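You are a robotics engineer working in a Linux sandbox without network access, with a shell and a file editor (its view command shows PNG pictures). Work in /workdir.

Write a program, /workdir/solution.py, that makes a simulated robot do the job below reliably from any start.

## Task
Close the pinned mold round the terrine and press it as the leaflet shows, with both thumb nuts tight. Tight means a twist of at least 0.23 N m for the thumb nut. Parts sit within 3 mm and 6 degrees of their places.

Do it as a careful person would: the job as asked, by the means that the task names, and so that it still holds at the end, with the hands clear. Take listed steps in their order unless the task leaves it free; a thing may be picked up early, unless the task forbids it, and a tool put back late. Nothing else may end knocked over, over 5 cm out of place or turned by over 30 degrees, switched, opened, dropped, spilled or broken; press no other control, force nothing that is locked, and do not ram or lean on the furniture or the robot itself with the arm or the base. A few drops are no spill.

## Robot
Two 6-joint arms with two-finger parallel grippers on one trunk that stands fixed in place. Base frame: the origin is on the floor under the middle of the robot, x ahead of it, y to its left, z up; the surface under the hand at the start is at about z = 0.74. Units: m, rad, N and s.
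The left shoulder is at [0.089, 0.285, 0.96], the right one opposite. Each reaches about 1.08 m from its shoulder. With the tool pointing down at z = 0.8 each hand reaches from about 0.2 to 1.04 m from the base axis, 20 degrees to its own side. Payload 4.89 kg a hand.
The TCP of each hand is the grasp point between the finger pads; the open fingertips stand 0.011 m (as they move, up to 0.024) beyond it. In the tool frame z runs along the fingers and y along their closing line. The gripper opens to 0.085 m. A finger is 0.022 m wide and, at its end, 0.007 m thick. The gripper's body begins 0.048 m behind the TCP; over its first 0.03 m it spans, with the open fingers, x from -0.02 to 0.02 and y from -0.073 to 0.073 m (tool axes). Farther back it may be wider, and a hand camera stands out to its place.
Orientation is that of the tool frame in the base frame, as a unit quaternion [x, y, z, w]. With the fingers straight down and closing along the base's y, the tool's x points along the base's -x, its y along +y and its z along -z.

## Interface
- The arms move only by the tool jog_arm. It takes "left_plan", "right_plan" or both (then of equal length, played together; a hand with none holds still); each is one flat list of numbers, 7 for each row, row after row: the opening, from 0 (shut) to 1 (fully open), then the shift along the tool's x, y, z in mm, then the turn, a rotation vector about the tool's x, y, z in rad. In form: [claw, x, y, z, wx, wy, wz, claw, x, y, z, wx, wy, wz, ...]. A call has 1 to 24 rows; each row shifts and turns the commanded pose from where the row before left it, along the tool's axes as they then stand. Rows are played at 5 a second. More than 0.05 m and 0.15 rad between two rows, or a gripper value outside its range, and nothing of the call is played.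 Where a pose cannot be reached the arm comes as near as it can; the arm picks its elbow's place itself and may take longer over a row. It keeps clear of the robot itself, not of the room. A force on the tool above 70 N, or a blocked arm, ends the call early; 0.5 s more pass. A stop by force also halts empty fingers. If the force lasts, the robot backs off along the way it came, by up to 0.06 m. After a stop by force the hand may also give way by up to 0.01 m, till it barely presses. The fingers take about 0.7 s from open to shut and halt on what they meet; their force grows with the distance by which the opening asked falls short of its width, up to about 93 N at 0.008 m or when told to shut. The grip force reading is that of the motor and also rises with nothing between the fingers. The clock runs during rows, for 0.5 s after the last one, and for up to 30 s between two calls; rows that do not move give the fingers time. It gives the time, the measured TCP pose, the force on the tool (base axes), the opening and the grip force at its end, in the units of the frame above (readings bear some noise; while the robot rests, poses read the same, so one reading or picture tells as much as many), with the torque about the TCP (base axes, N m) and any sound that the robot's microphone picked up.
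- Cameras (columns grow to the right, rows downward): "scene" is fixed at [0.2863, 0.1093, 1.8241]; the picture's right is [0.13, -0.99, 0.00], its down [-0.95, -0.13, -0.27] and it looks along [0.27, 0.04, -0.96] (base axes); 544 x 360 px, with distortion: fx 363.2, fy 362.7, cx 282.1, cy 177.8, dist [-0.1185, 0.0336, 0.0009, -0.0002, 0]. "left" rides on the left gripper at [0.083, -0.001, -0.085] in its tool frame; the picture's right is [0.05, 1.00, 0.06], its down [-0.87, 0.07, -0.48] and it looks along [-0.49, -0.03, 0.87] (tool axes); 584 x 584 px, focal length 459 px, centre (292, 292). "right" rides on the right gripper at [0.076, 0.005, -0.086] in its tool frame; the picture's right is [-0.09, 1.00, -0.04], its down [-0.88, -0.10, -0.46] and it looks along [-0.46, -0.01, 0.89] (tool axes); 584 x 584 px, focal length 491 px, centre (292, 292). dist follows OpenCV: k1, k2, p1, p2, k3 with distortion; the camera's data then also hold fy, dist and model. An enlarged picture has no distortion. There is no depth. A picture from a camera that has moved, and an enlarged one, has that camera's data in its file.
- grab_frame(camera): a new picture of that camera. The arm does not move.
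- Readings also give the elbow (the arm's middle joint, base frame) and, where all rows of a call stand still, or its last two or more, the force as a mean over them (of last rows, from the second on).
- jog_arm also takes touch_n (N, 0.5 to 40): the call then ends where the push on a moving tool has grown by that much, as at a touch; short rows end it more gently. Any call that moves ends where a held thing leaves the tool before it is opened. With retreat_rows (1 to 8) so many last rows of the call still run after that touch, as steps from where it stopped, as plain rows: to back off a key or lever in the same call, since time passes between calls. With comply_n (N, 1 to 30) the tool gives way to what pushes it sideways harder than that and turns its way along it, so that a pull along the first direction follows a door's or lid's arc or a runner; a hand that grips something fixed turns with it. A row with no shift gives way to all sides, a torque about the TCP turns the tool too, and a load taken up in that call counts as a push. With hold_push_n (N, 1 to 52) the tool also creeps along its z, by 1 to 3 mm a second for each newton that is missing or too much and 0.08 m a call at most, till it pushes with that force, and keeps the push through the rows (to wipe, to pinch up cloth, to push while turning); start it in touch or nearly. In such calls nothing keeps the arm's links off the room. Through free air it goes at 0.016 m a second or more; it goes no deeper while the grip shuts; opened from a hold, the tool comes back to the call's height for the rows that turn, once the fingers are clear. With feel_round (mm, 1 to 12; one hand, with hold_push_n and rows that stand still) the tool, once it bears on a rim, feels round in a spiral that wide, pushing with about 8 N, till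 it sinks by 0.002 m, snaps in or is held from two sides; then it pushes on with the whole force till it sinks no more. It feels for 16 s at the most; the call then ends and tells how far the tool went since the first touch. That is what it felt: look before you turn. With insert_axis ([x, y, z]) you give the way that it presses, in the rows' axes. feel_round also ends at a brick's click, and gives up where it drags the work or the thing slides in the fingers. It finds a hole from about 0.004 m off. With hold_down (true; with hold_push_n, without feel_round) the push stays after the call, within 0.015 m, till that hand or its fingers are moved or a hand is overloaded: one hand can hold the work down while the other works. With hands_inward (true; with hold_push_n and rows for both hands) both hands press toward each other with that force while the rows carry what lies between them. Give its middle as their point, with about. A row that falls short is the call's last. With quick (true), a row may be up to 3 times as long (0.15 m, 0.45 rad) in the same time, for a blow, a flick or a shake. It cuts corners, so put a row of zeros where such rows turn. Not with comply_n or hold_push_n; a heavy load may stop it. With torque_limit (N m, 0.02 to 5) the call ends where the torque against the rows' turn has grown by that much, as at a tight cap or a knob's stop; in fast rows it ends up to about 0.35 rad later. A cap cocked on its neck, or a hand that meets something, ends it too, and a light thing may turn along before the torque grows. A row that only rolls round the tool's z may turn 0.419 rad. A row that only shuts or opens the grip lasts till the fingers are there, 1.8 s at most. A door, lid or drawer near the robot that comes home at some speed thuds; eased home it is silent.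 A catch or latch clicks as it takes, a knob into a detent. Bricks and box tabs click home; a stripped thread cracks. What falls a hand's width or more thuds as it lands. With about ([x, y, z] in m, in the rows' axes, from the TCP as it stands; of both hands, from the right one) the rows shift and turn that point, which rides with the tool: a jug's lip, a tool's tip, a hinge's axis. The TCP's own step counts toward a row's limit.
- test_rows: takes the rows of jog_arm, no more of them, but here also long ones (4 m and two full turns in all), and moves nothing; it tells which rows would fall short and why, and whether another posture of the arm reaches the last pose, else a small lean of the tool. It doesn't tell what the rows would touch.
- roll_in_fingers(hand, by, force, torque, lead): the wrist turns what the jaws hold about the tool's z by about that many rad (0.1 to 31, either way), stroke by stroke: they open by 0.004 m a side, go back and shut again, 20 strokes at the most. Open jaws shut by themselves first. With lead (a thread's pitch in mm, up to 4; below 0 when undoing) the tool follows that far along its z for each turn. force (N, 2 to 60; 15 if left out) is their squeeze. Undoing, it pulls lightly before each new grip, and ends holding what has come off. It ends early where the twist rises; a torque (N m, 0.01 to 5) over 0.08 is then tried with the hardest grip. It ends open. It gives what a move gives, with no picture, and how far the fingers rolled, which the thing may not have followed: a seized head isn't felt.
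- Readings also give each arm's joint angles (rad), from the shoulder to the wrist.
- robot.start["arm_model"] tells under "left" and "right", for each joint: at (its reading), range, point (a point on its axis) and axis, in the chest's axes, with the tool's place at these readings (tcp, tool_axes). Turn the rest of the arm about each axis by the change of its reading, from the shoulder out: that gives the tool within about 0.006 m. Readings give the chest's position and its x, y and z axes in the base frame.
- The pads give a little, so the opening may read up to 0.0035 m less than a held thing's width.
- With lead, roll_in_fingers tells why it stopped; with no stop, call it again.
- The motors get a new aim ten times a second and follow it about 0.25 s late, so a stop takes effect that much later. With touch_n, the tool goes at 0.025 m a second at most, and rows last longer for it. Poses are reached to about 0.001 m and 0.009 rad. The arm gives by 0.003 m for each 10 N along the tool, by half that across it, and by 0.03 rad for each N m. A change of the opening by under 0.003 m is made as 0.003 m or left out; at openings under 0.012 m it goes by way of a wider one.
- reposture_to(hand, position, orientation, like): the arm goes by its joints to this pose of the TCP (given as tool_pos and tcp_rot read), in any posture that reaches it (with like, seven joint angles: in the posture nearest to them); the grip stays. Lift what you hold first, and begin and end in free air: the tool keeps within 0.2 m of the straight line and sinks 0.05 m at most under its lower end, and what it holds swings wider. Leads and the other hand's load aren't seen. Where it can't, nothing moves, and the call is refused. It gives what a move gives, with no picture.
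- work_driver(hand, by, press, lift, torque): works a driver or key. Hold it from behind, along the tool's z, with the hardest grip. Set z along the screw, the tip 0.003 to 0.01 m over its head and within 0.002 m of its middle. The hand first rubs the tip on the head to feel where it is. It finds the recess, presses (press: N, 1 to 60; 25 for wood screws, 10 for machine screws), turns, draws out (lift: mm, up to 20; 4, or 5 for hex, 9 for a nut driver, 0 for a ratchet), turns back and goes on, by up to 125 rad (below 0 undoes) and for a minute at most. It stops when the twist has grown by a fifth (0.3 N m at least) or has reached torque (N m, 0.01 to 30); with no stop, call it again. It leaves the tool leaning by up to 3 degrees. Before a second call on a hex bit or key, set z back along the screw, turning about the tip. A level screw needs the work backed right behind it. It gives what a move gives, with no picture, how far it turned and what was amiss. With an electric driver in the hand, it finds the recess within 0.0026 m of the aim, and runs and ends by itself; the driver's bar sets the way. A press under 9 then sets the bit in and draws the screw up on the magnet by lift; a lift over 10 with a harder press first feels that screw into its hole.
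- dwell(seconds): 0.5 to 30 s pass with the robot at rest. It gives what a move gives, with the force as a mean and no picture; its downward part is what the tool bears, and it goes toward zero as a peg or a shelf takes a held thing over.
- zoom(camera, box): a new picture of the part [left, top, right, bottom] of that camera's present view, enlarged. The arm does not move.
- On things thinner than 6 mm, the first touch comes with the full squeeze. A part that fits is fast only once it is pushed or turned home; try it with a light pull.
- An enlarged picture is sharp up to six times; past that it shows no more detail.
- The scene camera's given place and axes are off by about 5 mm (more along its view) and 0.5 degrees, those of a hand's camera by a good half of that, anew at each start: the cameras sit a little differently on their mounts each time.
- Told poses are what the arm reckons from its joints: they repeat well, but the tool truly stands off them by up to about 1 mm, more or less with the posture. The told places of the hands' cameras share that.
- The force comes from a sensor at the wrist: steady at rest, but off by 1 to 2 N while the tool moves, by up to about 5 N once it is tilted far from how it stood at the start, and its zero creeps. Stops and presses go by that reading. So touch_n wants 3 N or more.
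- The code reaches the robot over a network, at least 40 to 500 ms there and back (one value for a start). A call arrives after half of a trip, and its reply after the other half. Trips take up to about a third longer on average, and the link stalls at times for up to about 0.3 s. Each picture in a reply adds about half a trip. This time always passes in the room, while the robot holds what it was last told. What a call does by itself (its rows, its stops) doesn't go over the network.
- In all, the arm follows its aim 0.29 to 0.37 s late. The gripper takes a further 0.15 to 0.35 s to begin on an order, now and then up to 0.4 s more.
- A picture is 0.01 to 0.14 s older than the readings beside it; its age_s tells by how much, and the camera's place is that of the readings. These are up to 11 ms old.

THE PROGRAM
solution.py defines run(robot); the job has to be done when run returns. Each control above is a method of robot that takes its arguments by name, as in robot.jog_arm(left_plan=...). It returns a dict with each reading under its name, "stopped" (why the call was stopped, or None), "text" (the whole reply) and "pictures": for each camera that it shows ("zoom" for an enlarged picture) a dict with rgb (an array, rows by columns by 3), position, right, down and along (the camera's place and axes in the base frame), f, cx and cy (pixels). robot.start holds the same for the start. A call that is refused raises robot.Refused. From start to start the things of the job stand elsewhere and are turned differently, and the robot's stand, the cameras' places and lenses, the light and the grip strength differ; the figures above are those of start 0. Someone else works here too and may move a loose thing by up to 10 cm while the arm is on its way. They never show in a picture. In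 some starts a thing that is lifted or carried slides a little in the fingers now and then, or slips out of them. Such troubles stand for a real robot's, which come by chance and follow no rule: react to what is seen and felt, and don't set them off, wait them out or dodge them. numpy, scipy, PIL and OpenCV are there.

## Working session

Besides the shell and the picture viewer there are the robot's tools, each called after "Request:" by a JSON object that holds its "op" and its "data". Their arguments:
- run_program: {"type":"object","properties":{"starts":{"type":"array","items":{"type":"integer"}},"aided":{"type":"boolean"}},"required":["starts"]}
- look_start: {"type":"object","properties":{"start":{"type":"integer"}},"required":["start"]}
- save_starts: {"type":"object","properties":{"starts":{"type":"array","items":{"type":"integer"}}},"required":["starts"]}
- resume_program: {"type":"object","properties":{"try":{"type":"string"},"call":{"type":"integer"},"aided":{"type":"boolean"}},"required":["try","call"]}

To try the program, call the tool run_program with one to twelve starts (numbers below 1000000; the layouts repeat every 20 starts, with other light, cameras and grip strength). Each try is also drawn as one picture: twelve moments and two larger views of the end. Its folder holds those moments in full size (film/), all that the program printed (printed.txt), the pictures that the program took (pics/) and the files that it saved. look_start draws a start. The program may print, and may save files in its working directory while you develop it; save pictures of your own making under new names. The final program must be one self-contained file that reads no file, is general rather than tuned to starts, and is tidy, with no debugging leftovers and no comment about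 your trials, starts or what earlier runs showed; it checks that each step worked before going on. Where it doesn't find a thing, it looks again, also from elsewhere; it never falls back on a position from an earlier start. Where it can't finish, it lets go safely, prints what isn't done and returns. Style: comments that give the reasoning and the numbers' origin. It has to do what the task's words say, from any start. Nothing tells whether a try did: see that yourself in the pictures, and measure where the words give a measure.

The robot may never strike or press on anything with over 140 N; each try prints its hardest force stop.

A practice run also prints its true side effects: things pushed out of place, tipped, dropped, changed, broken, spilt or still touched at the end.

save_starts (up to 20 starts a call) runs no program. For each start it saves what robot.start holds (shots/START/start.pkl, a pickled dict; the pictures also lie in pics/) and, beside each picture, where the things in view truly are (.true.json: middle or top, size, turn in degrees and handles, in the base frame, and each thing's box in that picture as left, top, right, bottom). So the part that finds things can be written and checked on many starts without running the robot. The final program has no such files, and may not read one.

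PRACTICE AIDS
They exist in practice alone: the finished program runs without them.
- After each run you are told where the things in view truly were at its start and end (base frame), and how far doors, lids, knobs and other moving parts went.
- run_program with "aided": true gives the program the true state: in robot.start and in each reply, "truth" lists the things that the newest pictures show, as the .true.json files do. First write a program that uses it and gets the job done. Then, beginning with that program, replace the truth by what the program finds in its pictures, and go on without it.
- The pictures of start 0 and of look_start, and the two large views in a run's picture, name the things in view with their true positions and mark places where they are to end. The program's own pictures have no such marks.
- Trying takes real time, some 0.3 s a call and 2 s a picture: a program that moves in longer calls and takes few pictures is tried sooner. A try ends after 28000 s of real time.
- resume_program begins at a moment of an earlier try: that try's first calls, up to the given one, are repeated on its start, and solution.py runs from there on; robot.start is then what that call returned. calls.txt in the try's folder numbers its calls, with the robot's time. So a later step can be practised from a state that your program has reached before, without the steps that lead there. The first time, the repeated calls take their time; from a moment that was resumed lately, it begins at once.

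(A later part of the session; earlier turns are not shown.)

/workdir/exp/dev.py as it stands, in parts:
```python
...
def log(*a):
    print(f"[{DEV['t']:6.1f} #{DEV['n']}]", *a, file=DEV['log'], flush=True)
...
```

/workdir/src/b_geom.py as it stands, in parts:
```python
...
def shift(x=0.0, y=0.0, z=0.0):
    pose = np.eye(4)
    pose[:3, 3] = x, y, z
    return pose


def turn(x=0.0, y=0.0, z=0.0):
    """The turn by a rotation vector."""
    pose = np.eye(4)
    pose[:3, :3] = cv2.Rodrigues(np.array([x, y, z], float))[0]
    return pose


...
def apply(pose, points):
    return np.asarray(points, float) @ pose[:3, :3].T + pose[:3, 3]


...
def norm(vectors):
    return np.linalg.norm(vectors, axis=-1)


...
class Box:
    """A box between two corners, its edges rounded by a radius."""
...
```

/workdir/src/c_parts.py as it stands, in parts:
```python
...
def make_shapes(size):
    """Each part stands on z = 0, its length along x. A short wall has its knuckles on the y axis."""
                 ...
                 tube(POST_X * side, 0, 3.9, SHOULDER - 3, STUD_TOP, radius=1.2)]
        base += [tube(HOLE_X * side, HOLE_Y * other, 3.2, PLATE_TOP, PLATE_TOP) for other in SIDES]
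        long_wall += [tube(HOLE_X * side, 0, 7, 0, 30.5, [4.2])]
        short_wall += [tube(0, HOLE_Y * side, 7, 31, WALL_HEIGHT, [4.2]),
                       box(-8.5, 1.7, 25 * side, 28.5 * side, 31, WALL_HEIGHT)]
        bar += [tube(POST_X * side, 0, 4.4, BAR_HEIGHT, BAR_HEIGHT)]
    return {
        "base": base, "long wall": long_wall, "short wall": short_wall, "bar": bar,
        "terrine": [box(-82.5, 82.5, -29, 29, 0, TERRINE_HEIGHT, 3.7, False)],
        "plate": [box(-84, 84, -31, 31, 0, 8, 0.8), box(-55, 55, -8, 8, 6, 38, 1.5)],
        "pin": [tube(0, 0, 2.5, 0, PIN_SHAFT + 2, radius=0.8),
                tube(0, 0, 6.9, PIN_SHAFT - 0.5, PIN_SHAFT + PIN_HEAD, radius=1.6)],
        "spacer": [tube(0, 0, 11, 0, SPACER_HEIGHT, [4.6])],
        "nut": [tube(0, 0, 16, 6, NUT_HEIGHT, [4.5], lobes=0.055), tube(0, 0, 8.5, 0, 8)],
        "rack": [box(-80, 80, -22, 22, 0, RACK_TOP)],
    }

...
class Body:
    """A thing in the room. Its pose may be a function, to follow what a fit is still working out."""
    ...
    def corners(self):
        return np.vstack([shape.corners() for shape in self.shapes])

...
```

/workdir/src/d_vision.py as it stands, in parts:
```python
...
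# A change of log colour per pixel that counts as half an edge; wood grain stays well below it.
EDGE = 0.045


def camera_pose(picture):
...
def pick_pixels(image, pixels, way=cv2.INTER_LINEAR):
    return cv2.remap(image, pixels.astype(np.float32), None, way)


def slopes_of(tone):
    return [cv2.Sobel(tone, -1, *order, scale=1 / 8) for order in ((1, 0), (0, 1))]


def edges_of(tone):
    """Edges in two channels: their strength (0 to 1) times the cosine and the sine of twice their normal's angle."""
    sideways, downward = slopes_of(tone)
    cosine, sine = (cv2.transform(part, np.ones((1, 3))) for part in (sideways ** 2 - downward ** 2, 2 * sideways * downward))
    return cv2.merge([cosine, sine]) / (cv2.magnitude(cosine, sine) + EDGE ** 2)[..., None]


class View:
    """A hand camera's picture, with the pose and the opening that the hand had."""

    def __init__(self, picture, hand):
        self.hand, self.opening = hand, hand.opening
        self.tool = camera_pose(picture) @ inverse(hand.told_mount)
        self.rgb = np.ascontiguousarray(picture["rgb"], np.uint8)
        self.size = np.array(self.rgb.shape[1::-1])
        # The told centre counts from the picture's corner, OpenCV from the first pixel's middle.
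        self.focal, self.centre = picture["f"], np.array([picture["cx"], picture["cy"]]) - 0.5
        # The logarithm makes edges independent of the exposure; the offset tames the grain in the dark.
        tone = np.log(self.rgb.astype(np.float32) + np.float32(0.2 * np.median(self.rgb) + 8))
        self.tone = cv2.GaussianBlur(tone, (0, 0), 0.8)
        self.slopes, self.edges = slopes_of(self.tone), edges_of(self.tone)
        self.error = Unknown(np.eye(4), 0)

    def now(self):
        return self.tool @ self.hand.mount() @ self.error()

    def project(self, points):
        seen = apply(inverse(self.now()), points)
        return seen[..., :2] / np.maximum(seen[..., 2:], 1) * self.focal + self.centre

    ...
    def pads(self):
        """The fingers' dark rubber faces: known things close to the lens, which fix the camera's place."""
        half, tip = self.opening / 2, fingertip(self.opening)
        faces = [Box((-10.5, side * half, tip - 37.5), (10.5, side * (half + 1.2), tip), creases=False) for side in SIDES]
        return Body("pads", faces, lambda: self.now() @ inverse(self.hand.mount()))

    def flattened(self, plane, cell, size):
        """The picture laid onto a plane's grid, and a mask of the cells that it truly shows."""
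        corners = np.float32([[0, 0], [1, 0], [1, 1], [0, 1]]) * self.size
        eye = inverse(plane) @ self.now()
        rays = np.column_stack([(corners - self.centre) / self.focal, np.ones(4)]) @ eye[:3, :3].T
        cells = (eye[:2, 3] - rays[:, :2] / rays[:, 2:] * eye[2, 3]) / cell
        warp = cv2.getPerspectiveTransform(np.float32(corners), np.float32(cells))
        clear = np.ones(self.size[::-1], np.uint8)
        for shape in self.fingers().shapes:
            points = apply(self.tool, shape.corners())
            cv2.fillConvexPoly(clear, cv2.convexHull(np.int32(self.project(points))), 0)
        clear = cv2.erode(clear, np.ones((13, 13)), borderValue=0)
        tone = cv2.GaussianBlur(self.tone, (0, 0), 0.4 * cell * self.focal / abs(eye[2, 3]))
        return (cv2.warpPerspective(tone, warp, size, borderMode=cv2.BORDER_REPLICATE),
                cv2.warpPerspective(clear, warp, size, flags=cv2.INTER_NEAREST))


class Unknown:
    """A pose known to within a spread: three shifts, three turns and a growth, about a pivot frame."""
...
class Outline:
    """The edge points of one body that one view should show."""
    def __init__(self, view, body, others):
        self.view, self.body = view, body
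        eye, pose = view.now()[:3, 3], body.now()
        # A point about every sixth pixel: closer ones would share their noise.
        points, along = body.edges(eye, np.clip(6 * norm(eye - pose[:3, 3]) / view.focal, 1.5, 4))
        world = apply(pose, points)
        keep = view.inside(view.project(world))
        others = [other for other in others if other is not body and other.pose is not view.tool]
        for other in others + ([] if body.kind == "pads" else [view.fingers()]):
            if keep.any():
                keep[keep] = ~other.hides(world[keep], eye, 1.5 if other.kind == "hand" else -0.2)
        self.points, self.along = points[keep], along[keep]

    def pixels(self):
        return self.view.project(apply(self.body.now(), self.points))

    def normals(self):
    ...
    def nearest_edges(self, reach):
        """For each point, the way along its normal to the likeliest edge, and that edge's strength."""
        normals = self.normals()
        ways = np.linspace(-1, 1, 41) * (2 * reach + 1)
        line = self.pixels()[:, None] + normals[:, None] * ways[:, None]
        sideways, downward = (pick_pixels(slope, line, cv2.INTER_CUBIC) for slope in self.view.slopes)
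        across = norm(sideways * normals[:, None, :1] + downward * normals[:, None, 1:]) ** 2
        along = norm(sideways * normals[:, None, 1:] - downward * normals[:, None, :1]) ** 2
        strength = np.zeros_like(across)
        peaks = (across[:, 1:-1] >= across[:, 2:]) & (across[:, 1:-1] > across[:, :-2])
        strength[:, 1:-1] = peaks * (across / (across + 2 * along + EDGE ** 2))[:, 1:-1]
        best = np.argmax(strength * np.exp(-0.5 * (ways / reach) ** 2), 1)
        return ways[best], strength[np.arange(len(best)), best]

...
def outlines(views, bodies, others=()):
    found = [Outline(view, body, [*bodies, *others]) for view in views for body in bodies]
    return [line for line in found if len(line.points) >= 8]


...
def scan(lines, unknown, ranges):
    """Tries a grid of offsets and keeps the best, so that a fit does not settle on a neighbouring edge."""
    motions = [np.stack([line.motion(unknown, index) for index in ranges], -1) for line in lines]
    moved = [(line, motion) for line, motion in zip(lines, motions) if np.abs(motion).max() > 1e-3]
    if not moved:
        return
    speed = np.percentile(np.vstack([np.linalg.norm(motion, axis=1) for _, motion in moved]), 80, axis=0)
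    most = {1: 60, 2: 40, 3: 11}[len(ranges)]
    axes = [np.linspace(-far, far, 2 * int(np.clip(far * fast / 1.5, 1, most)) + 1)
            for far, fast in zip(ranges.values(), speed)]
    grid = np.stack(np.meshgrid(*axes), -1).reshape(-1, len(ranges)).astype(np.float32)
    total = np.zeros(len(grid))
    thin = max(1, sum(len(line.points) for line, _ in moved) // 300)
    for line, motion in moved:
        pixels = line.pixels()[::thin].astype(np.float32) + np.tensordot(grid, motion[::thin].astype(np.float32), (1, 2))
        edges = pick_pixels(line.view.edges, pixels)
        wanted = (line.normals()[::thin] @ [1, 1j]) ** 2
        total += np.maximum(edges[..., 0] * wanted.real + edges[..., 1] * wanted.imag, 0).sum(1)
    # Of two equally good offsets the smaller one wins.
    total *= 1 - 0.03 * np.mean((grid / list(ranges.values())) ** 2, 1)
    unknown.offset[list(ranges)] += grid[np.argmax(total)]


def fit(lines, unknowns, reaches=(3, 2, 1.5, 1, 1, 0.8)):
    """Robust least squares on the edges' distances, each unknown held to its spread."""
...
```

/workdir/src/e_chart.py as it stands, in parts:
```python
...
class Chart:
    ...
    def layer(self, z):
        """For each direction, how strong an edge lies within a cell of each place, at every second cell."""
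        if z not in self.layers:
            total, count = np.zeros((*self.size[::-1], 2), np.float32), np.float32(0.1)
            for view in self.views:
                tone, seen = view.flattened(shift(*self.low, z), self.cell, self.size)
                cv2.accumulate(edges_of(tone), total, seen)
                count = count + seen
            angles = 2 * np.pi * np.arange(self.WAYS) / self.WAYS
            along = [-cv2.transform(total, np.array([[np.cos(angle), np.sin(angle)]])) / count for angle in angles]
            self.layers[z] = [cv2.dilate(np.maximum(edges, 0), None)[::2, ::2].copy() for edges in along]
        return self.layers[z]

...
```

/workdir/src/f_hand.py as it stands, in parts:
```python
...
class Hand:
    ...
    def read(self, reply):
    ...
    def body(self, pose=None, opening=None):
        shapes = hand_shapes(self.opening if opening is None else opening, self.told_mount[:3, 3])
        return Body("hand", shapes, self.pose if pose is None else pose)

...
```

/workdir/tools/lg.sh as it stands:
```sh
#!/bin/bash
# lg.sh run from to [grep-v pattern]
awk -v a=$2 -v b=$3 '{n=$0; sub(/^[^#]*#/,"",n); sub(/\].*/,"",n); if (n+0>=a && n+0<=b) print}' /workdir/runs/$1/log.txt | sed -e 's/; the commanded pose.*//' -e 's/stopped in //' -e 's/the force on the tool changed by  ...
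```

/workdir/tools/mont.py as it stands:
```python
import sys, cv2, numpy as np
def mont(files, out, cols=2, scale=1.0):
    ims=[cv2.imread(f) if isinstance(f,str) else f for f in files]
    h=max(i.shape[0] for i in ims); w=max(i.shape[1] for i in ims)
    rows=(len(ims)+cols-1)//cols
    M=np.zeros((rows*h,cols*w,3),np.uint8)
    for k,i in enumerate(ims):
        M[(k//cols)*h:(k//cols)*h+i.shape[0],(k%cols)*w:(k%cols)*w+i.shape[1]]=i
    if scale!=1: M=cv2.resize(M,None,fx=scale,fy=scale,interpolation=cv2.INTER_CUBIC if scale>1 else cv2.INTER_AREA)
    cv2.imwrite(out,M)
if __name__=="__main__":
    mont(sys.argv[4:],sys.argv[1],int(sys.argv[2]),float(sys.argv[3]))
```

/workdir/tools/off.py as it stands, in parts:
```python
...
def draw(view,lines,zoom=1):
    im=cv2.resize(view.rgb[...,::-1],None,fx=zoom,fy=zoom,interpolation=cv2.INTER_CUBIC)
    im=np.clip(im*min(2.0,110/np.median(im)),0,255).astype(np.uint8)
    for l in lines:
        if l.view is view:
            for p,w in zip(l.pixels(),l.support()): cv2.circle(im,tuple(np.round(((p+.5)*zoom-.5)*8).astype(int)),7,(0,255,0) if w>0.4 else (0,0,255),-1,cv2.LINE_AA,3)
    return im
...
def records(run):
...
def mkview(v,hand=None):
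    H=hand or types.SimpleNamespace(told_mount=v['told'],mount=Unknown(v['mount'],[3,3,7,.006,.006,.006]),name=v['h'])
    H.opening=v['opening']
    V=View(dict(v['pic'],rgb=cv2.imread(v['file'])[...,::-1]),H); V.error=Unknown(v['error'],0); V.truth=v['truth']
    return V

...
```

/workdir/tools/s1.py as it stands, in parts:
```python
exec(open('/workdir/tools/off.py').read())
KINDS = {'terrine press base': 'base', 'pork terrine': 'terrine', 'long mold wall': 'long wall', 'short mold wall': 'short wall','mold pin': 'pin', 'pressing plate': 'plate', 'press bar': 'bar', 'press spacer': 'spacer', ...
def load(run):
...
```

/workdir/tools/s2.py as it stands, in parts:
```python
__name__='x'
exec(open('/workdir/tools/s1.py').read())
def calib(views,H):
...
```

View /workdir/v/a.png

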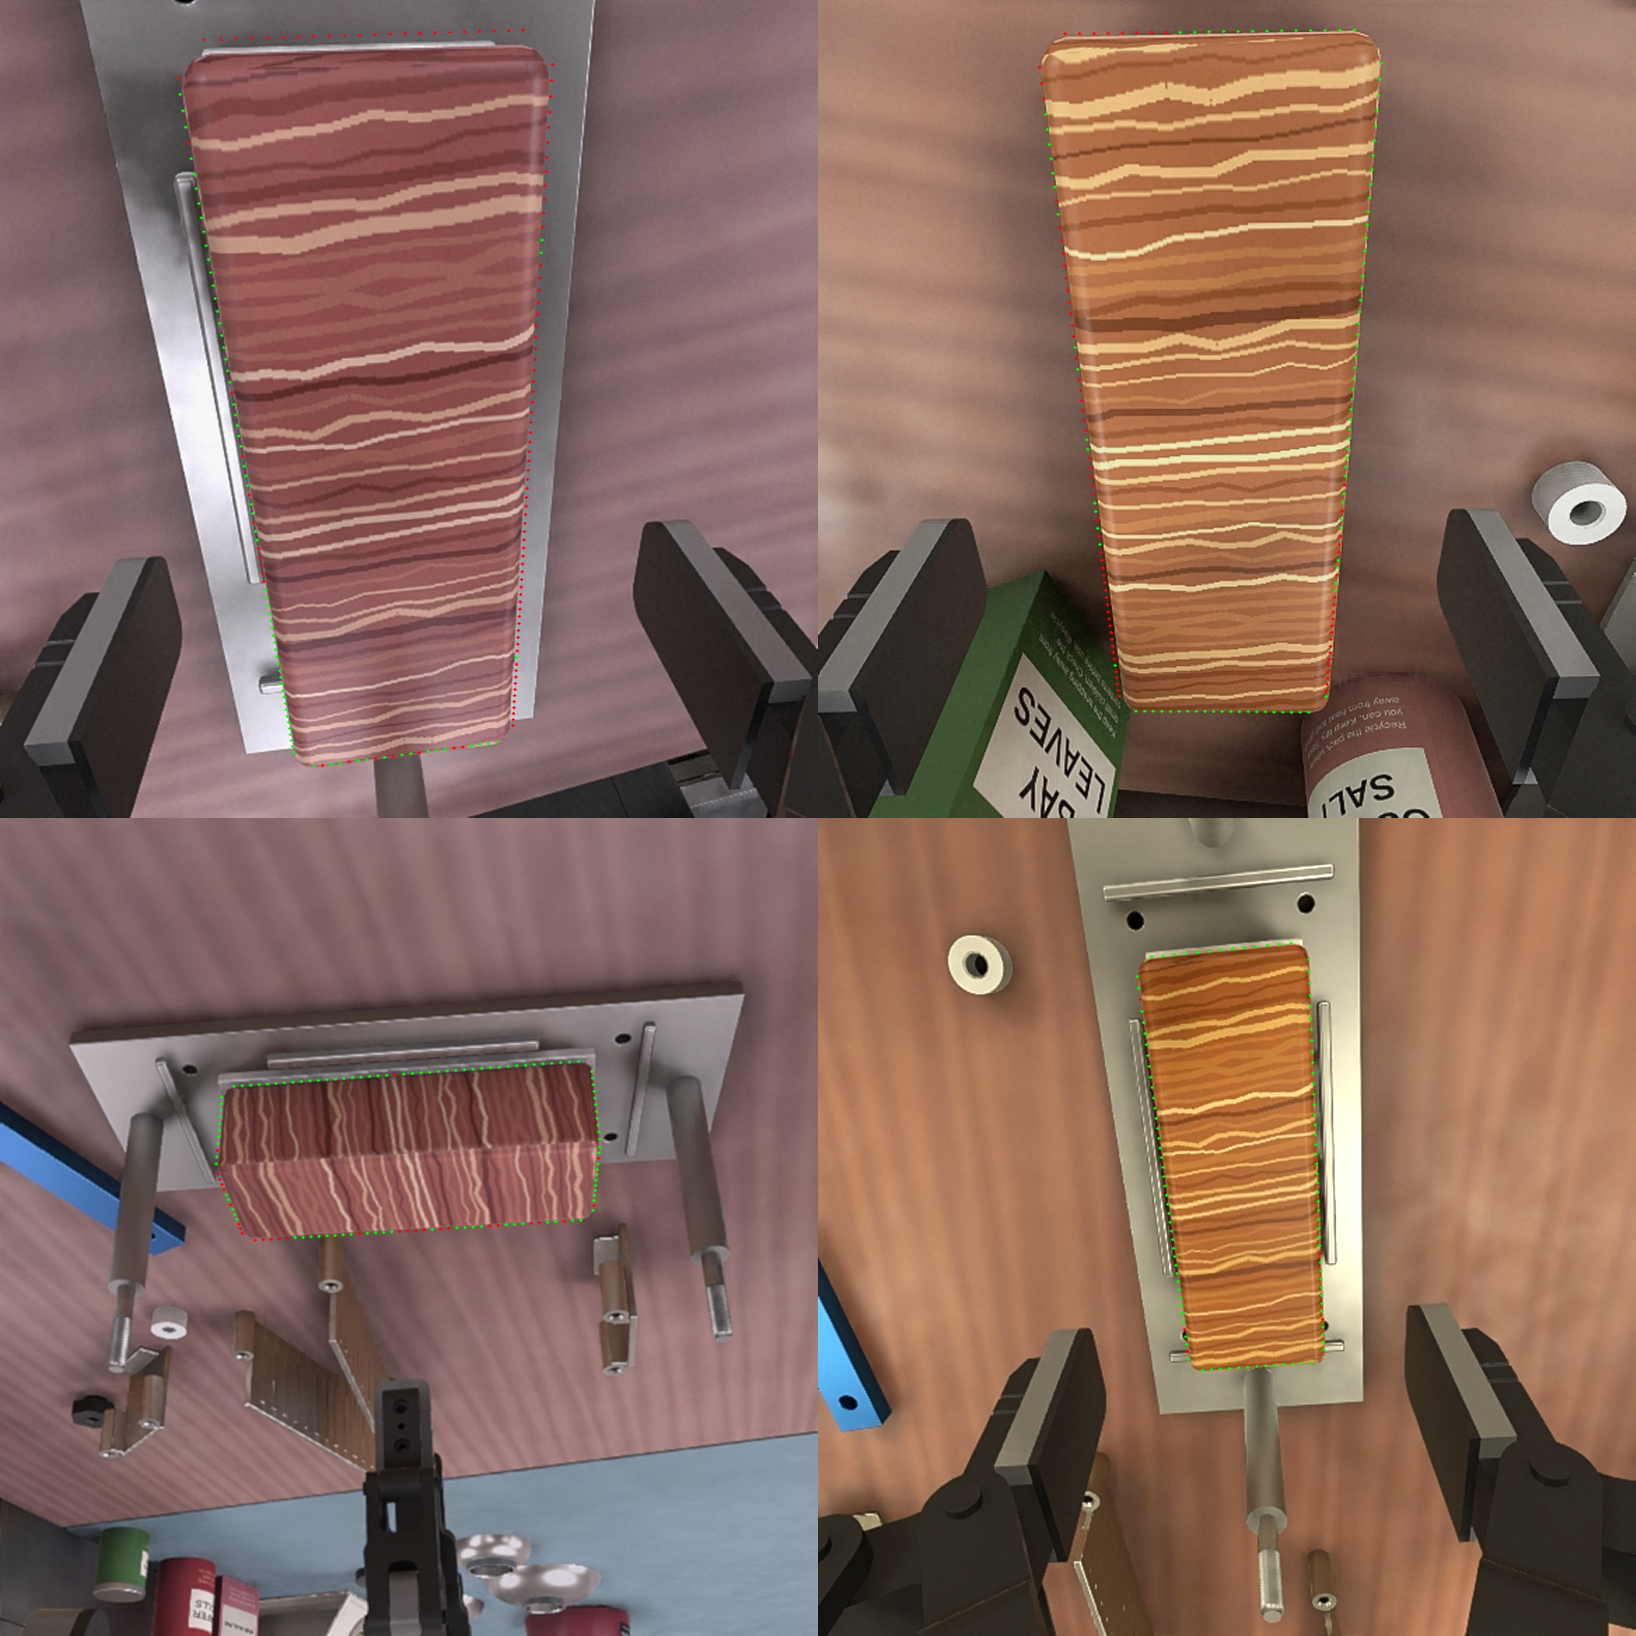

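```bash
cd /workdir && python3 - <<'E'
p='src/d_vision.py'; s=open(p).read()
a=s.index('def edges_of'); b=s.index('class View')
s=s[:a]+'''def edges_of(slopes):
    """Edges in two channels: their strength (0 to 1) times the cosine and the sine of twice their normal's angle."""
    sideways, downward = slopes
    cosine, sine = (cv2.transform(part, np.ones((1, 3))) for part in (sideways ** 2 - downward ** 2, 2 * sideways * downward))
    return cv2.merge([cosine, sine]) / (cv2.magnitude(cosine, sine) + EDGE ** 2)[..., None]


'''+s[b:]
s=s.replace("        self.slopes, self.edges = slopes_of(self.tone), edges_of(self.tone)\n","        self.slopes = slopes_of(self.tone)\n")
s=s.replace('''        self.rgb = np.ascontiguousarray(picture["rgb"], np.uint8)
        self.size = np.array(self.rgb.shape[1::-1])
''','''        rgb = np.ascontiguousarray(picture["rgb"], np.float32)
        self.size = np.array(rgb.shape[1::-1])
''')
s=s.replace('''        tone = np.log(self.rgb.astype(np.float32) + np.float32(0.2 * np.median(self.rgb) + 8))
        self.tone = cv2.GaussianBlur(tone, (0, 0), 0.8)
''','''        self.tone = cv2.GaussianBlur(np.log(rgb + np.float32(0.2 * np.median(rgb) + 8)), (0, 0), 0.8)
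''')
s=s.replace('''    def flattened(self''','''    def meat_slopes(self, middle):
        """Slopes that show only where the colour of meat ends, going outward from a point. Streaks of fat are closed over."""
        streak = int(5 * self.focal / norm(middle - self.now()[:3, 3])) | 1
        redness = cv2.GaussianBlur(cv2.transform(self.tone, MEAT), (0, 0), 1)
        redness = cv2.morphologyEx(redness, cv2.MORPH_CLOSE, cv2.getStructuringElement(cv2.MORPH_ELLIPSE, (streak, streak)))
        sideways, downward = slopes_of(redness)
        column, row = self.project(middle)
        fades = sideways * (np.arange(self.size[0]) - column) + downward * (np.arange(self.size[1]) - row)[:, None] < 0
        return [cv2.merge([slope * fades] * 3) for slope in (sideways, downward)]

    def flattened(self''')
s=s.replace("EDGE = 0.045\n","EDGE = 0.045\nMEAT = np.array([[2.0, -1.0, -1.0]])\n")
s=s.replace('''        self.points, self.along = points[keep], along[keep]
''','''        self.points, self.along = points[keep], along[keep]
        self.slopes = view.slopes
        if body.kind == "terrine" and keep.any():
            self.slopes = view.meat_slopes(apply(pose, body.corners().mean(0)))
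''')
s=s.replace("for slope in self.view.slopes)","for slope in self.slopes)")
s=s.replace("pick_pixels(line.view.edges, pixels)","pick_pixels(edges_of(line.slopes), pixels)")
open(p,'w').write(s)
p='src/e_chart.py'; s=open(p).read()
s=s.replace("edges_of(tone)","edges_of(slopes_of(tone))")
open(p,'w').write(s)
p='tools/off.py'; s=open(p).read()
s=s.replace("V.truth=v['truth']","V.truth=v['truth']; V.rgb=cv2.imread(v['file'])[...,::-1]")
open(p,'w').write(s)
E
cat > /tmp/a.py <<'E'
__name__='x'
exec(open('/workdir/tools/s1.py').read())
ims=[]
for run,n,vi in (('014_start27',207,1),('014_start26',135,1),('014_start27',290,1),('014_start26',156,0),('014_start26',151,1),('014_start26',141,1),('014_start20',87,1),('014_start25',74,0),('014_start26',141,0)):
    r=[r for r in records(run) if r['n']==n][0]; v=mkview(r['views'][vi])
    t=[t for t in v.truth if t['name']=='pork terrine'][0]; s=r['size']
    e=norm(edges_of(v.meat_slopes(1000*np.array(t['centre']))))
    ims.append(np.uint8(v.rgb[...,::-1]*.35+e[...,None]*160))
mont(ims,'/workdir/v/a.png',3,.85)
E
python3 /tmp/a.py
```

```text
(no output)
```

View /workdir/v/a.png

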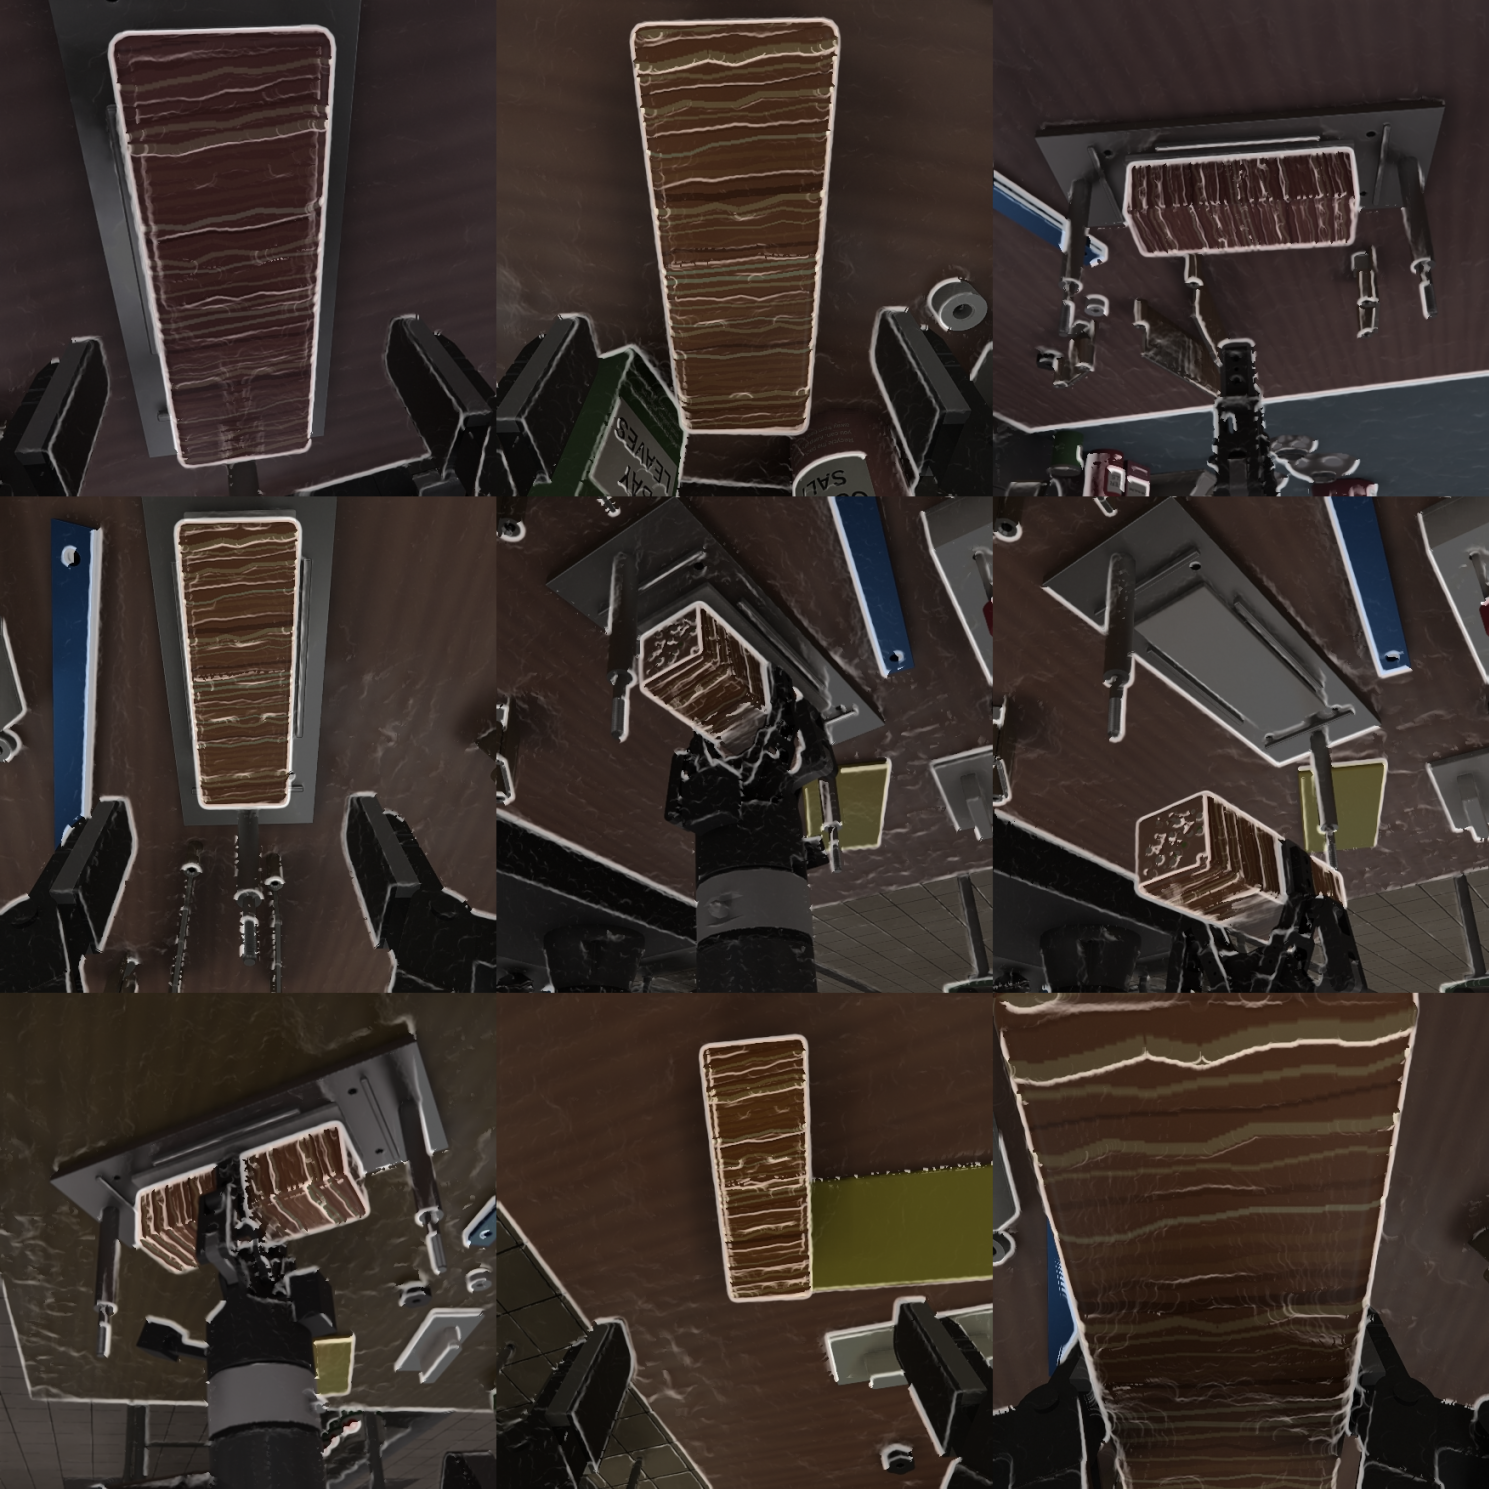

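```bash
cd /workdir && sed -i 's/^MEAT = .*/MEAT = np.array([[1.2, -0.6, -0.6]])/' src/d_vision.py && cat > tools/tt.py <<'E'
__name__='x'
exec(open('/workdir/tools/s1.py').read())
items=[]
for run in ('011_start1','011_start3','011_start4','011_start9','014_start20','014_start25','014_start26','014_start27'):
    for r in records(run):
        if r['tag'] not in ('rterrine','iterrine') or len(r['views'])<2: continue
        T=[t for v in r['views'] for t in v['truth'] or [] if t['name']=='pork terrine']; Bt=[t for v in r['views'] for t in v['truth'] or [] if 'base' in t['name']]
        if not T or T[-1].get('tilt',0)>0 or not Bt: continue
        t=T[-1]; dz=r['table']-1000*Bt[-1]['foot_top_z'][0]
        P=shift(*1000*np.array(t['centre'][:2]),1000*t['foot_top_z'][0]+dz)@turn(z=np.radians(t['yaw']))
        V=[mkview(v) for v in r['views']]; S=[v.meat_slopes(1000*np.array(t['centre'])) for v in V]
        for v,s in zip(V,S): v.meat_slopes=lambda m,s=s: s
        items.append([r,V,P,Body('base',make_shapes(r['size'])['base'],r['base'])])
print(len(items))
def score(p,keep=False,zs=0.01):
    tot=[];zz=[]
    for it in items:
        r,V,P,B=it; s=r['size']
        U=Unknown(P,[2,2,zs,0,0,.03]); L=outlines(V,[Body('terrine',[Box(s*np.array([-p['x'],-p['y'],0]),s*np.array([p['x'],p['y'],p['h']]),s*p['r'],False)],U)],[B])
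        fit(L,[U],(6,4,3,2,2,1.5,1,1) if keep or zs>1 else (2,1.5,1)); tot+=[np.mean(w*np.exp(-.5*(d/1.5)**2)) for d,w in (l.nearest_edges(2.0) for l in L)]
        zz.append(U.offset[2])
        if keep: it[2]=U()
    return np.mean(tot) if zs<1 else np.array(zz)
p=dict(r=3.7,x=82.5,y=29,h=48); score(p,True); best=score(p); print(best,score(p,zs=5))
for st in (.8,.4,.2):
    for k in p:
        for sg in (1,-1):
            while True:
                q=dict(p); q[k]+=sg*st; s=score(q)
                if s>best+1e-3: best,p=s,q
                else: break
    score(p,True); best=score(p); print(best,p)
print(score(p,zs=5))
E
python3 tools/tt.py
```

```text
18
0.569341097862057 [-1.62  0.93 -1.36  1.2  -2.27  0.76 -3.64 -0.74  0.77 -0.81 -1.13 -0.62  1.11 -2.54 -3.19 -1.74 -2.23 -1.91]
0.6635744235438092 {'r': 6.1, 'x': 82.5, 'y': 29, 'h': 48}
0.6648994550064746 {'r': 6.1, 'x': 82.5, 'y': 29, 'h': 48.4}
0.6694672470465394 {'r': 6.3, 'x': 82.3, 'y': 29, 'h': 48.4}
[ 0.28  0.39  0.58  1.4  -0.52  1.02 -1.74 -0.68  2.03  0.51  0.71  1.2   2.29 -0.95 -1.11  0.27 -0.32 -0.62]
```

```bash
cd /workdir && grep -n "SETBACK" runs/014_start2[05]/log.txt; n=$(grep -m1 "CHOOSE bar" runs/014_start25/log.txt | sed 's/.*#//; s/\].*//'); tools/lg.sh 014_start25 $n $((n+38)) ' go [lr]' | cut -c1-220
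```

```text
runs/014_start20/log.txt:356:[1141.1 #443] SETBACK the nut is not where it should be
runs/014_start25/log.txt:283:[ 672.8 #338] SETBACK the bar does not go in
runs/014_start25/log.txt:320:[ 805.9 #404] SETBACK the bar is not where it was
runs/014_start25/log.txt:362:[ 933.9 #470] SETBACK the bar slipped out of the fingers
[#274] INSPECT plate dbase [0.1 -0 -0.1] [0 -0 -0] dpart [-0.2 0.1 1 ] [-2 -5 0] OFF [-0.2 0.2 -0.7] [-4 -6 1] ba156:0.92 pl230:0.84 ba483:0.63 pl164:0.71 [0.79]
[#274] CHOOSE bar [685 -44 734] right lean 0 at [-0 0 26] goal [0 0 98]
[#276] confirm bar [0.8 0.7 0.8] [-0 -0 -1] z -0.2 ba148:0.96
[#278] feel r [685 -43 785] err [0.5 -0.5 -0.3] [4 1 -2] F [0 -0.4 1.1] w 36.8 
[#279] confirm bar [-0.2 -0.2 0.2] [-0 -1 0] z 0.0 ba148:0.94 ba150:0.92
[#280] feel r [684 -43 761] err [-0.5 -0.2 0.1] [-1 2 4] F [-0.1 -0.8 1.1] w 36.8 
[#281] open_to 0 -> 22.7 F [-0.1 -0.7 1.3]
[#285] measure bar dbase [-0.3 -0.1 0.1] [-0 -0 -0] dpart [-1.6 -0.5 -0.7] [-14 3 -1] OFF [1.5 -0.3 62.9] [15 4 -0] ba112:0.81 ba85:0.45 ba483:0.62 ba229:0.71 [0.65, 0.66]
[#286] feel r [459 -41 901] err [0 0.7 0.2] [2 1 -1] F [-0.2 -0.7 -1.1] w 22.7 
[#288] measure bar dbase [-0.3 0.2 -0.1] [-0 -0 1] dpart [-0.8 -0.4 -0.7] [-3 -5 7] OFF [1.8 -0.8 44.5] [4 -7 -7] ba112:0.75 ba87:0.05 ba467:0.62 ba226:0.78 [0.64, 0.64]
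[#289] feel r [458 -42 901] err [-0 -0.1 0.5] [-2 -4 -2] F [-0.3 -0.4 -1.3] w 22.7 
[#291] measure bar dbase [0.2 0.1 -0 ] [-0 -0 -0] dpart [-1.3 -0.8 -0.8] [-3 -1 0] OFF [0.9 -0.9 44.5] [-2 2 1] ba115:0.82 ba86:0.44 ba467:0.62 ba232:0.74 [0.68, 0.68]
[#292] feel r [458 -42 898] err [0.1 1.2 7 ] [-2 -2 -2] F [-0.1 -0.7 -0.6] w 22.7 TOUCH
[#292] lowered (0, 0) [1.25 41.37]
[#294] feel r [458 -43 900] err [0.1 -0 0.4] [-2 -2 -2] F [-0.2 -0.8 -1 ] w 22.7 
[#296] measure bar dbase [0.1 -0.2 0.1] [-0 -0 -0] dpart [-0.4 -0.6 -0.3] [1 -1 0] OFF [0.1 -0.6 44.1] [-3 0 1] ba112:0.80 ba93:0.42 ba467:0.63 ba233:0.72 [0.65, 0.65]
[#297] feel r [458 -44 898] err [0.6 0.1 7.2] [-0 -3 -2] F [-0.2 -0.5 -0.9] w 22.7 TOUCH
[#297] lowered (0, 0) [1 41.55]
[#299] feel r [457 -44 899] err [-0.1 0 -0 ] [-0 6 -1] F [-0.1 0.2 -0.7] w 22.7 
[#301] measure bar dbase [-0 0 0.1] [-0 -0 0] dpart [-0.6 -0.7 -0.7] [4 -1 -1] OFF [0.8 -0.7 44.1] [2 -1 1] ba114:0.79 ba93:0.41 ba467:0.62 ba236:0.65 [0.6, 0.59]
[#302] feel r [456 -44 898] err [0.8 0.6 7.9] [0 5 -1] F [-0.1 -0.3 -0.8] w 22.7 TOUCH
[#302] lowered (0, 0.8) [0.63 42.23]
[#304] feel r [457 -44 899] err [0.2 -0.1 0.7] [0 2 -1] F [-0.4 -0.4 -0.9] w 22.7 
[#306] measure bar dbase [0.1 -0 -0.1] [-0 -0 -0] dpart [-0 -0.2 -0.1] [2 -0 -0] OFF [-0.2 -0.5 44.2] [1 -1 1] ba114:0.78 ba91:0.43 ba467:0.62 ba237:0.64 [0.58, 0.58]
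[#307] feel r [457 -44 898] err [-0.3 -0.1 8.1] [0 0 -1] F [-0.2 -0.6 -0.4] w 22.7 TOUCH
[#307] lowered (0, -0.8) [0.63 42.45]
[#309] feel r [456 -44 898] err [-0.5 -0.1 -0.1] [0 -5 -0] F [-0.2 -0.2 -1.2] w 22.7 
[#311] measure bar dbase [-0.2 0.1 0 ] [-0 -0 -0] dpart [-0.1 -0.1 0 ] [0 0 0] OFF [0 0 43.5] [-8 0 1] ba115:0.74 ba91:0.43 ba467:0.62 ba237:0.64 [0.58, 0.58]
[#312] feel r [456 -44 897] err [-0.2 -0.4 7.5] [3 -0 -0] F [-0.6 -0.3 1.2] w 22.7 TOUCH
[#312] lowered (0.8, 0) [0.53 41.92]
```

```bash
cd /workdir/runs/014_start25 && python3 ../../tools/mont.py /workdir/v/a.png 1 1.2 o285_*.jpg o301_*.jpg; cd /workdir; grep CAL runs/014_start2*/log.txt | cut -c1-270; grep -h "measure bar" runs/014_start2[07]/log.txt runs/011_start*/log.txt | sed 's/  */ /g' | cut -c1-220; tools/lg.sh 014_start25 338 345 | cut -c1-200;  tools/lg.sh 014_start25 396 405 ' go [lr]'| cut -c1-200; tools/lg.sh 014_start25 456 472 ' go [lr]'| cut -c1-200
```

```text
runs/014_start20/log.txt:[ 113.7 #70] CAL size 1.0506 base [470.4 105.2 738.3] [  1.  -0. 722.] [array([ 0.11,  0.02, -1.97]), array([-0.69,  1.12, -3.19])] ba830:0.78 ba830:0.75 ba888:0.75 ba862:0.71 ba855:0.73 ba931:0.74 pa89:0.61 pa89:0.61 pa130:0.60 pa130:0.62
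runs/014_start25/log.txt:[ 118.9 #70] CAL size 0.9588 base [460.4 -40.  734.8] [   1.    1. 1569.] [array([-2.37,  1.68,  0.03]), array([2.63, 3.7 , 1.46])] ba825:0.70 ba829:0.69 ba830:0.70 ba829:0.75 ba829:0.72 ba835:0.65 pa158:0.66 pa158:0.63 pa152:0.44 pa152:0.46
runs/014_start26/log.txt:[ 123.4 #70] CAL size 1.0357 base [558.  -58.1 744.4] [   2.    1. 1619.] [array([ 3.29, -0.76, -0.58]), array([ 2.79, -0.46,  5.63])] ba882:0.75 ba885:0.75 ba890:0.73 ba883:0.78 ba883:0.76 ba896:0.67 pa120:0.64 pa120:0.63 pa156:0.45 pa156:0.43
runs/014_start27/log.txt:[  94.7 #69] CAL size 1.0542 base [478.   60.1 732.1] [   1.   -1. 2947.] [array([-0.65, -1.26,  0.43]), array([-2.  , -0.02,  1.14])] ba908:0.79 ba908:0.75 ba894:0.77 ba865:0.78 ba864:0.77 ba893:0.73 pa157:0.65 pa157:0.65 pa141:0.57 pa141:0.53
[ 631.5 #308] measure bar dbase [ 0.4 0.2 -0.4] [-0. -0. -1.] dpart [-2.3 -0.3 0.2] [20. 3. 1.] OFF [-2.2 0.3 64.1] [21. -2. -1.] ba118:0.96 ba92:0.78 ba505:0.70 ba272:0.86 [0.85, 0.85]
[ 634.7 #311] measure bar dbase [-0.1 0. -0.6] [ 0. 0. -1.] dpart [-0. 0.1 1.2] [ 1. -0. 1.] OFF [-0. -0.3 47.1] [ 2. -4. 0.] ba120:0.84 ba92:0.91 ba492:0.70 ba270:0.84 [0.85, 0.85]
[ 907.5 #508] measure bar dbase [ 0.8 -0.2 -0.5] [0. 0. 0.] dpart [ 0.3 -0.3 -0.5] [13. -0. -3.] OFF [-1. -0.7 68. ] [20. 2. -4.] ba112:0.91 ba94:0.93 ba503:0.72 ba276:0.89 [0.89, 0.89]
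[ 910.0 #511] measure bar dbase [0.2 0.2 0.2] [ 0. 0. -0.] dpart [0.3 0. 0.1] [ 0. 0. -1.] OFF [ 0.5 0.3 46.8] [-0. -5. 3.] ba113:0.94 ba92:0.84 ba491:0.74 ba270:0.89 [0.88, 0.88]
[ 387.8 #259] measure bar dbase [ 0.21 -0.06 0.33] [0. 0. 1.] dheld [ 1.17 -0.22 -0.49] [3. 3. 3.] OFF [ 0.16 0.78 74.06] [ 3. -7. 1.] ba113:0.98 ba91:0.89 ba496:0.72 ba220:0.87
[ 389.6 #262] measure bar dbase [ 0.13 0.22 -0.07] [ 0. 0. -0.] dheld [0.28 0.12 0.4 ] [ 0. -1. -1.] OFF [-0.1 -0.5 46.5] [5. 4. 3.] ba113:0.97 ba91:0.94 ba489:0.73 ba224:0.88
[ 379.1 #279] measure bar dbase [ 0.46 -0.13 -0.31] [ 0. 0. -1.] dheld [-0.24 -0.25 0.91] [ 2. -1. -1.] OFF [-1.01 0.89 68.67] [-4. 0. 6.] ba116:0.91 ba90:0.93 ba487:0.76 ba267:0.91
[ 380.9 #282] measure bar dbase [0.11 0.08 0.13] [ 0. 0. -0.] dheld [-0.12 -0.03 -0.01] [ 3. -0. 0.] OFF [-0.17 0.26 44.26] [-1. 1. -2.] ba117:0.93 ba90:0.93 ba476:0.76 ba271:0.92
[ 423.7 #276] measure bar dbase [ 0.06 -0.42 -0.41] [-0. 0. 1.] dheld [-1.05 -0.31 1.1 ] [-15. -0. 2.] OFF [-1.28 0.57 67.83] [-17. -6. 0.] ba127:0.86 ba98:0.85 ba483:0.72 ba218:0.79
[ 426.0 #279] measure bar dbase [ 0.06 -0.11 0.14] [-0. -0. 0.] dheld [-0.3 0.01 -0.14] [-4. -1. -0.] OFF [-0.62 0.23 42.23] [-5. 4. 1.] ba132:0.86 ba98:0.85 ba473:0.70 ba242:0.77
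[#338] go r [455 -46 898] err [0 0.2 -0.1] [-0 8 -0] F [-0.8 -0.3 1.2] w 22.7 
[#338] SETBACK the bar does not go in
[#339] go r [681 -49 921] err [0.4 -0.1 0.2] [-6 -6 -2] F [-1 -0.2 -0.8] w 22.7 
[#342] feel r [681 -47 761] err [0.5 2.2 9.2] [5 3 -2] F [-0.2 0.1 1.7] w 22.7 TOUCH
[#343] open_to 30.0 -> 30.4 F [-0.2 -0.1 1.3]
[#344] go r [680 -47 921] err [-0.6 -0.6 -0.2] [-0 -0 -0] F [-0.2 -0.4 0.8] w 30.4 
[#396] SURVEY 6 loose 3682 clutter cpu 11 bar[681 -48 0] rack[752 8 0] nut[780 -401 -1] nut[726 -261 -1] space[557 -123 -1] space[833 230 0]
[#396] CHOOSE bar [681 -48 735] right lean 0 at [-0 0 26] goal [0 0 98]
[#401] confirm bar [1 0.3 0.3] [-0 -0 -2] z 0.4 ba148:0.96
[#403] feel r [681 -47 784] err [0.8 -0.5 -1.3] [-5 -3 -4] F [-0.4 -0.5 0.6] w 36.8 
[#404] SETBACK the bar is not where it was
[#404] confirm bar [-0.1 -0 0.2] [-0 -0 0] z 0.6 ba150:0.96 ba149:0.03
[#405] open_to 43.8 -> 44.2 F [-0.2 -0.2 0.5]
[#458] SURVEY 6 loose 3442 clutter cpu 11 bar[646 -119 0] rack[752 9 -1] nut[780 -400 -1] nut[726 -260 -1] space[557 -122 0] space[833 230 0]
[#458] CHOOSE bar [646 -119 735] right lean 0 at [-0 0 26] goal [0 0 98]
[#463] confirm bar [1.1 0.4 0.2] [-0 -0 -5] z -0.6 ba147:0.97
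[#465] feel r [646 -119 786] err [0.4 -0.4 0.7] [1 4 -2] F [-0.5 -0.5 0.7] w 37.1 
[#466] confirm bar [0.3 -0 -0.5] [0 -0 -0] z -1.0 ba147:0.97 ba150:0.95
[#467] feel r [645 -118 761] err [-0.3 -0.3 0.6] [-0 -6 -2] F [-0.8 -0.4 0.9] w 37.1 
[#468] open_to 0 -> 23.0 F [-0.6 -0.3 0.8]
[#470] STOP jog_arm row 6 (right hand): the held thing left the tool
[#470] TEXT jog_arm heard: thud
[#470] SETBACK the bar slipped out of the fingers
[#471] open_to 30.0 -> 30.1 F [-0.5 -0.3 0.7]
```

View /workdir/v/a.png

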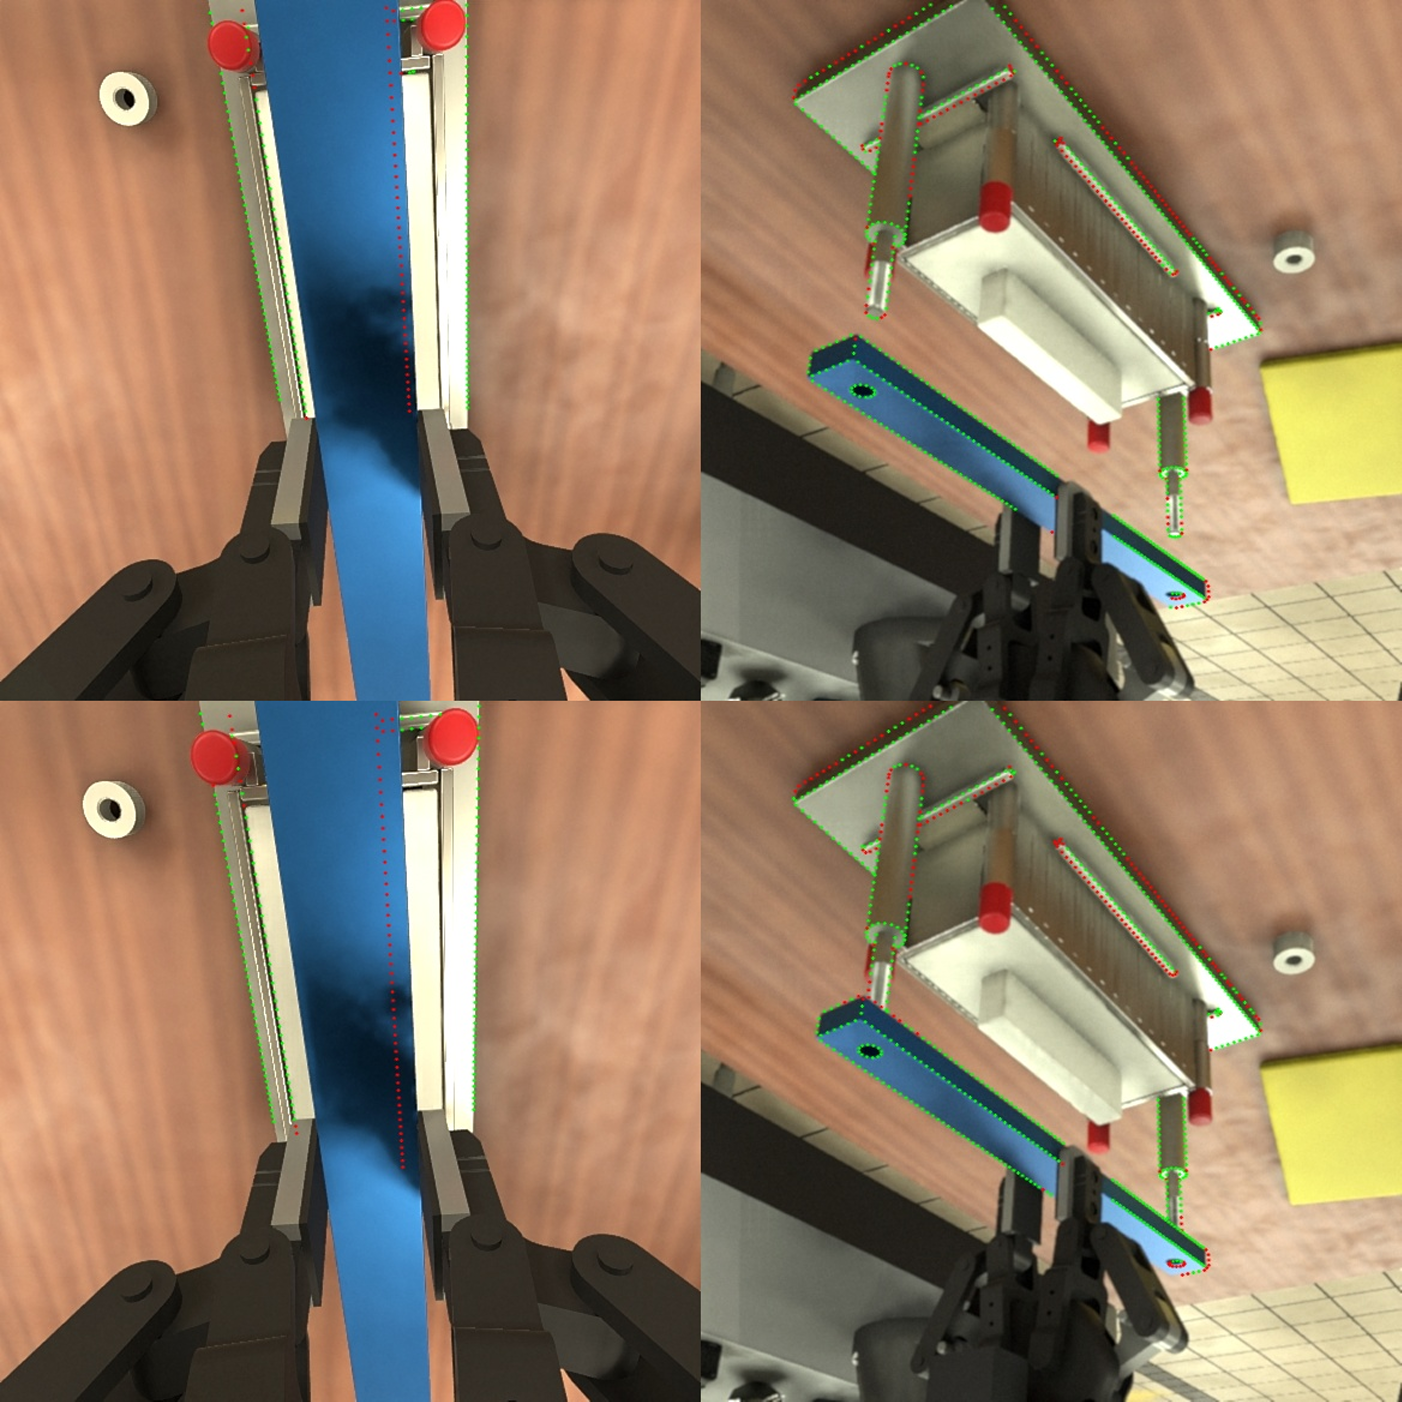

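```bash
cd /workdir && sed -i 's/TERRINE_HEIGHT, 3.7, False/TERRINE_HEIGHT, 6, False/' src/c_parts.py && cat > /tmp/a.py <<'E'
__name__='x'
exec(open('/workdir/tools/s1.py').read())
ims=[]
for run,i in (('014_start25',0),('014_start25',3),('014_start26',3),('014_start27',3)):
    r=[r for r in records(run) if r['tag']=='cal'][0]; v=mkview(r['views'][i]); print(r['views'][i]['h'],v.opening)
    im=draw(v,[Outline(v,v.pads(),[])],2.8)
    ims.append(np.hstack([im[900:1635,:400],im[900:1635,-400:]]))
mont(ims,'/workdir/v/a.png',2)
E
python3 /tmp/a.py
```

```text
left 85.1
right 85.1
right 85.3
right 85.1
```

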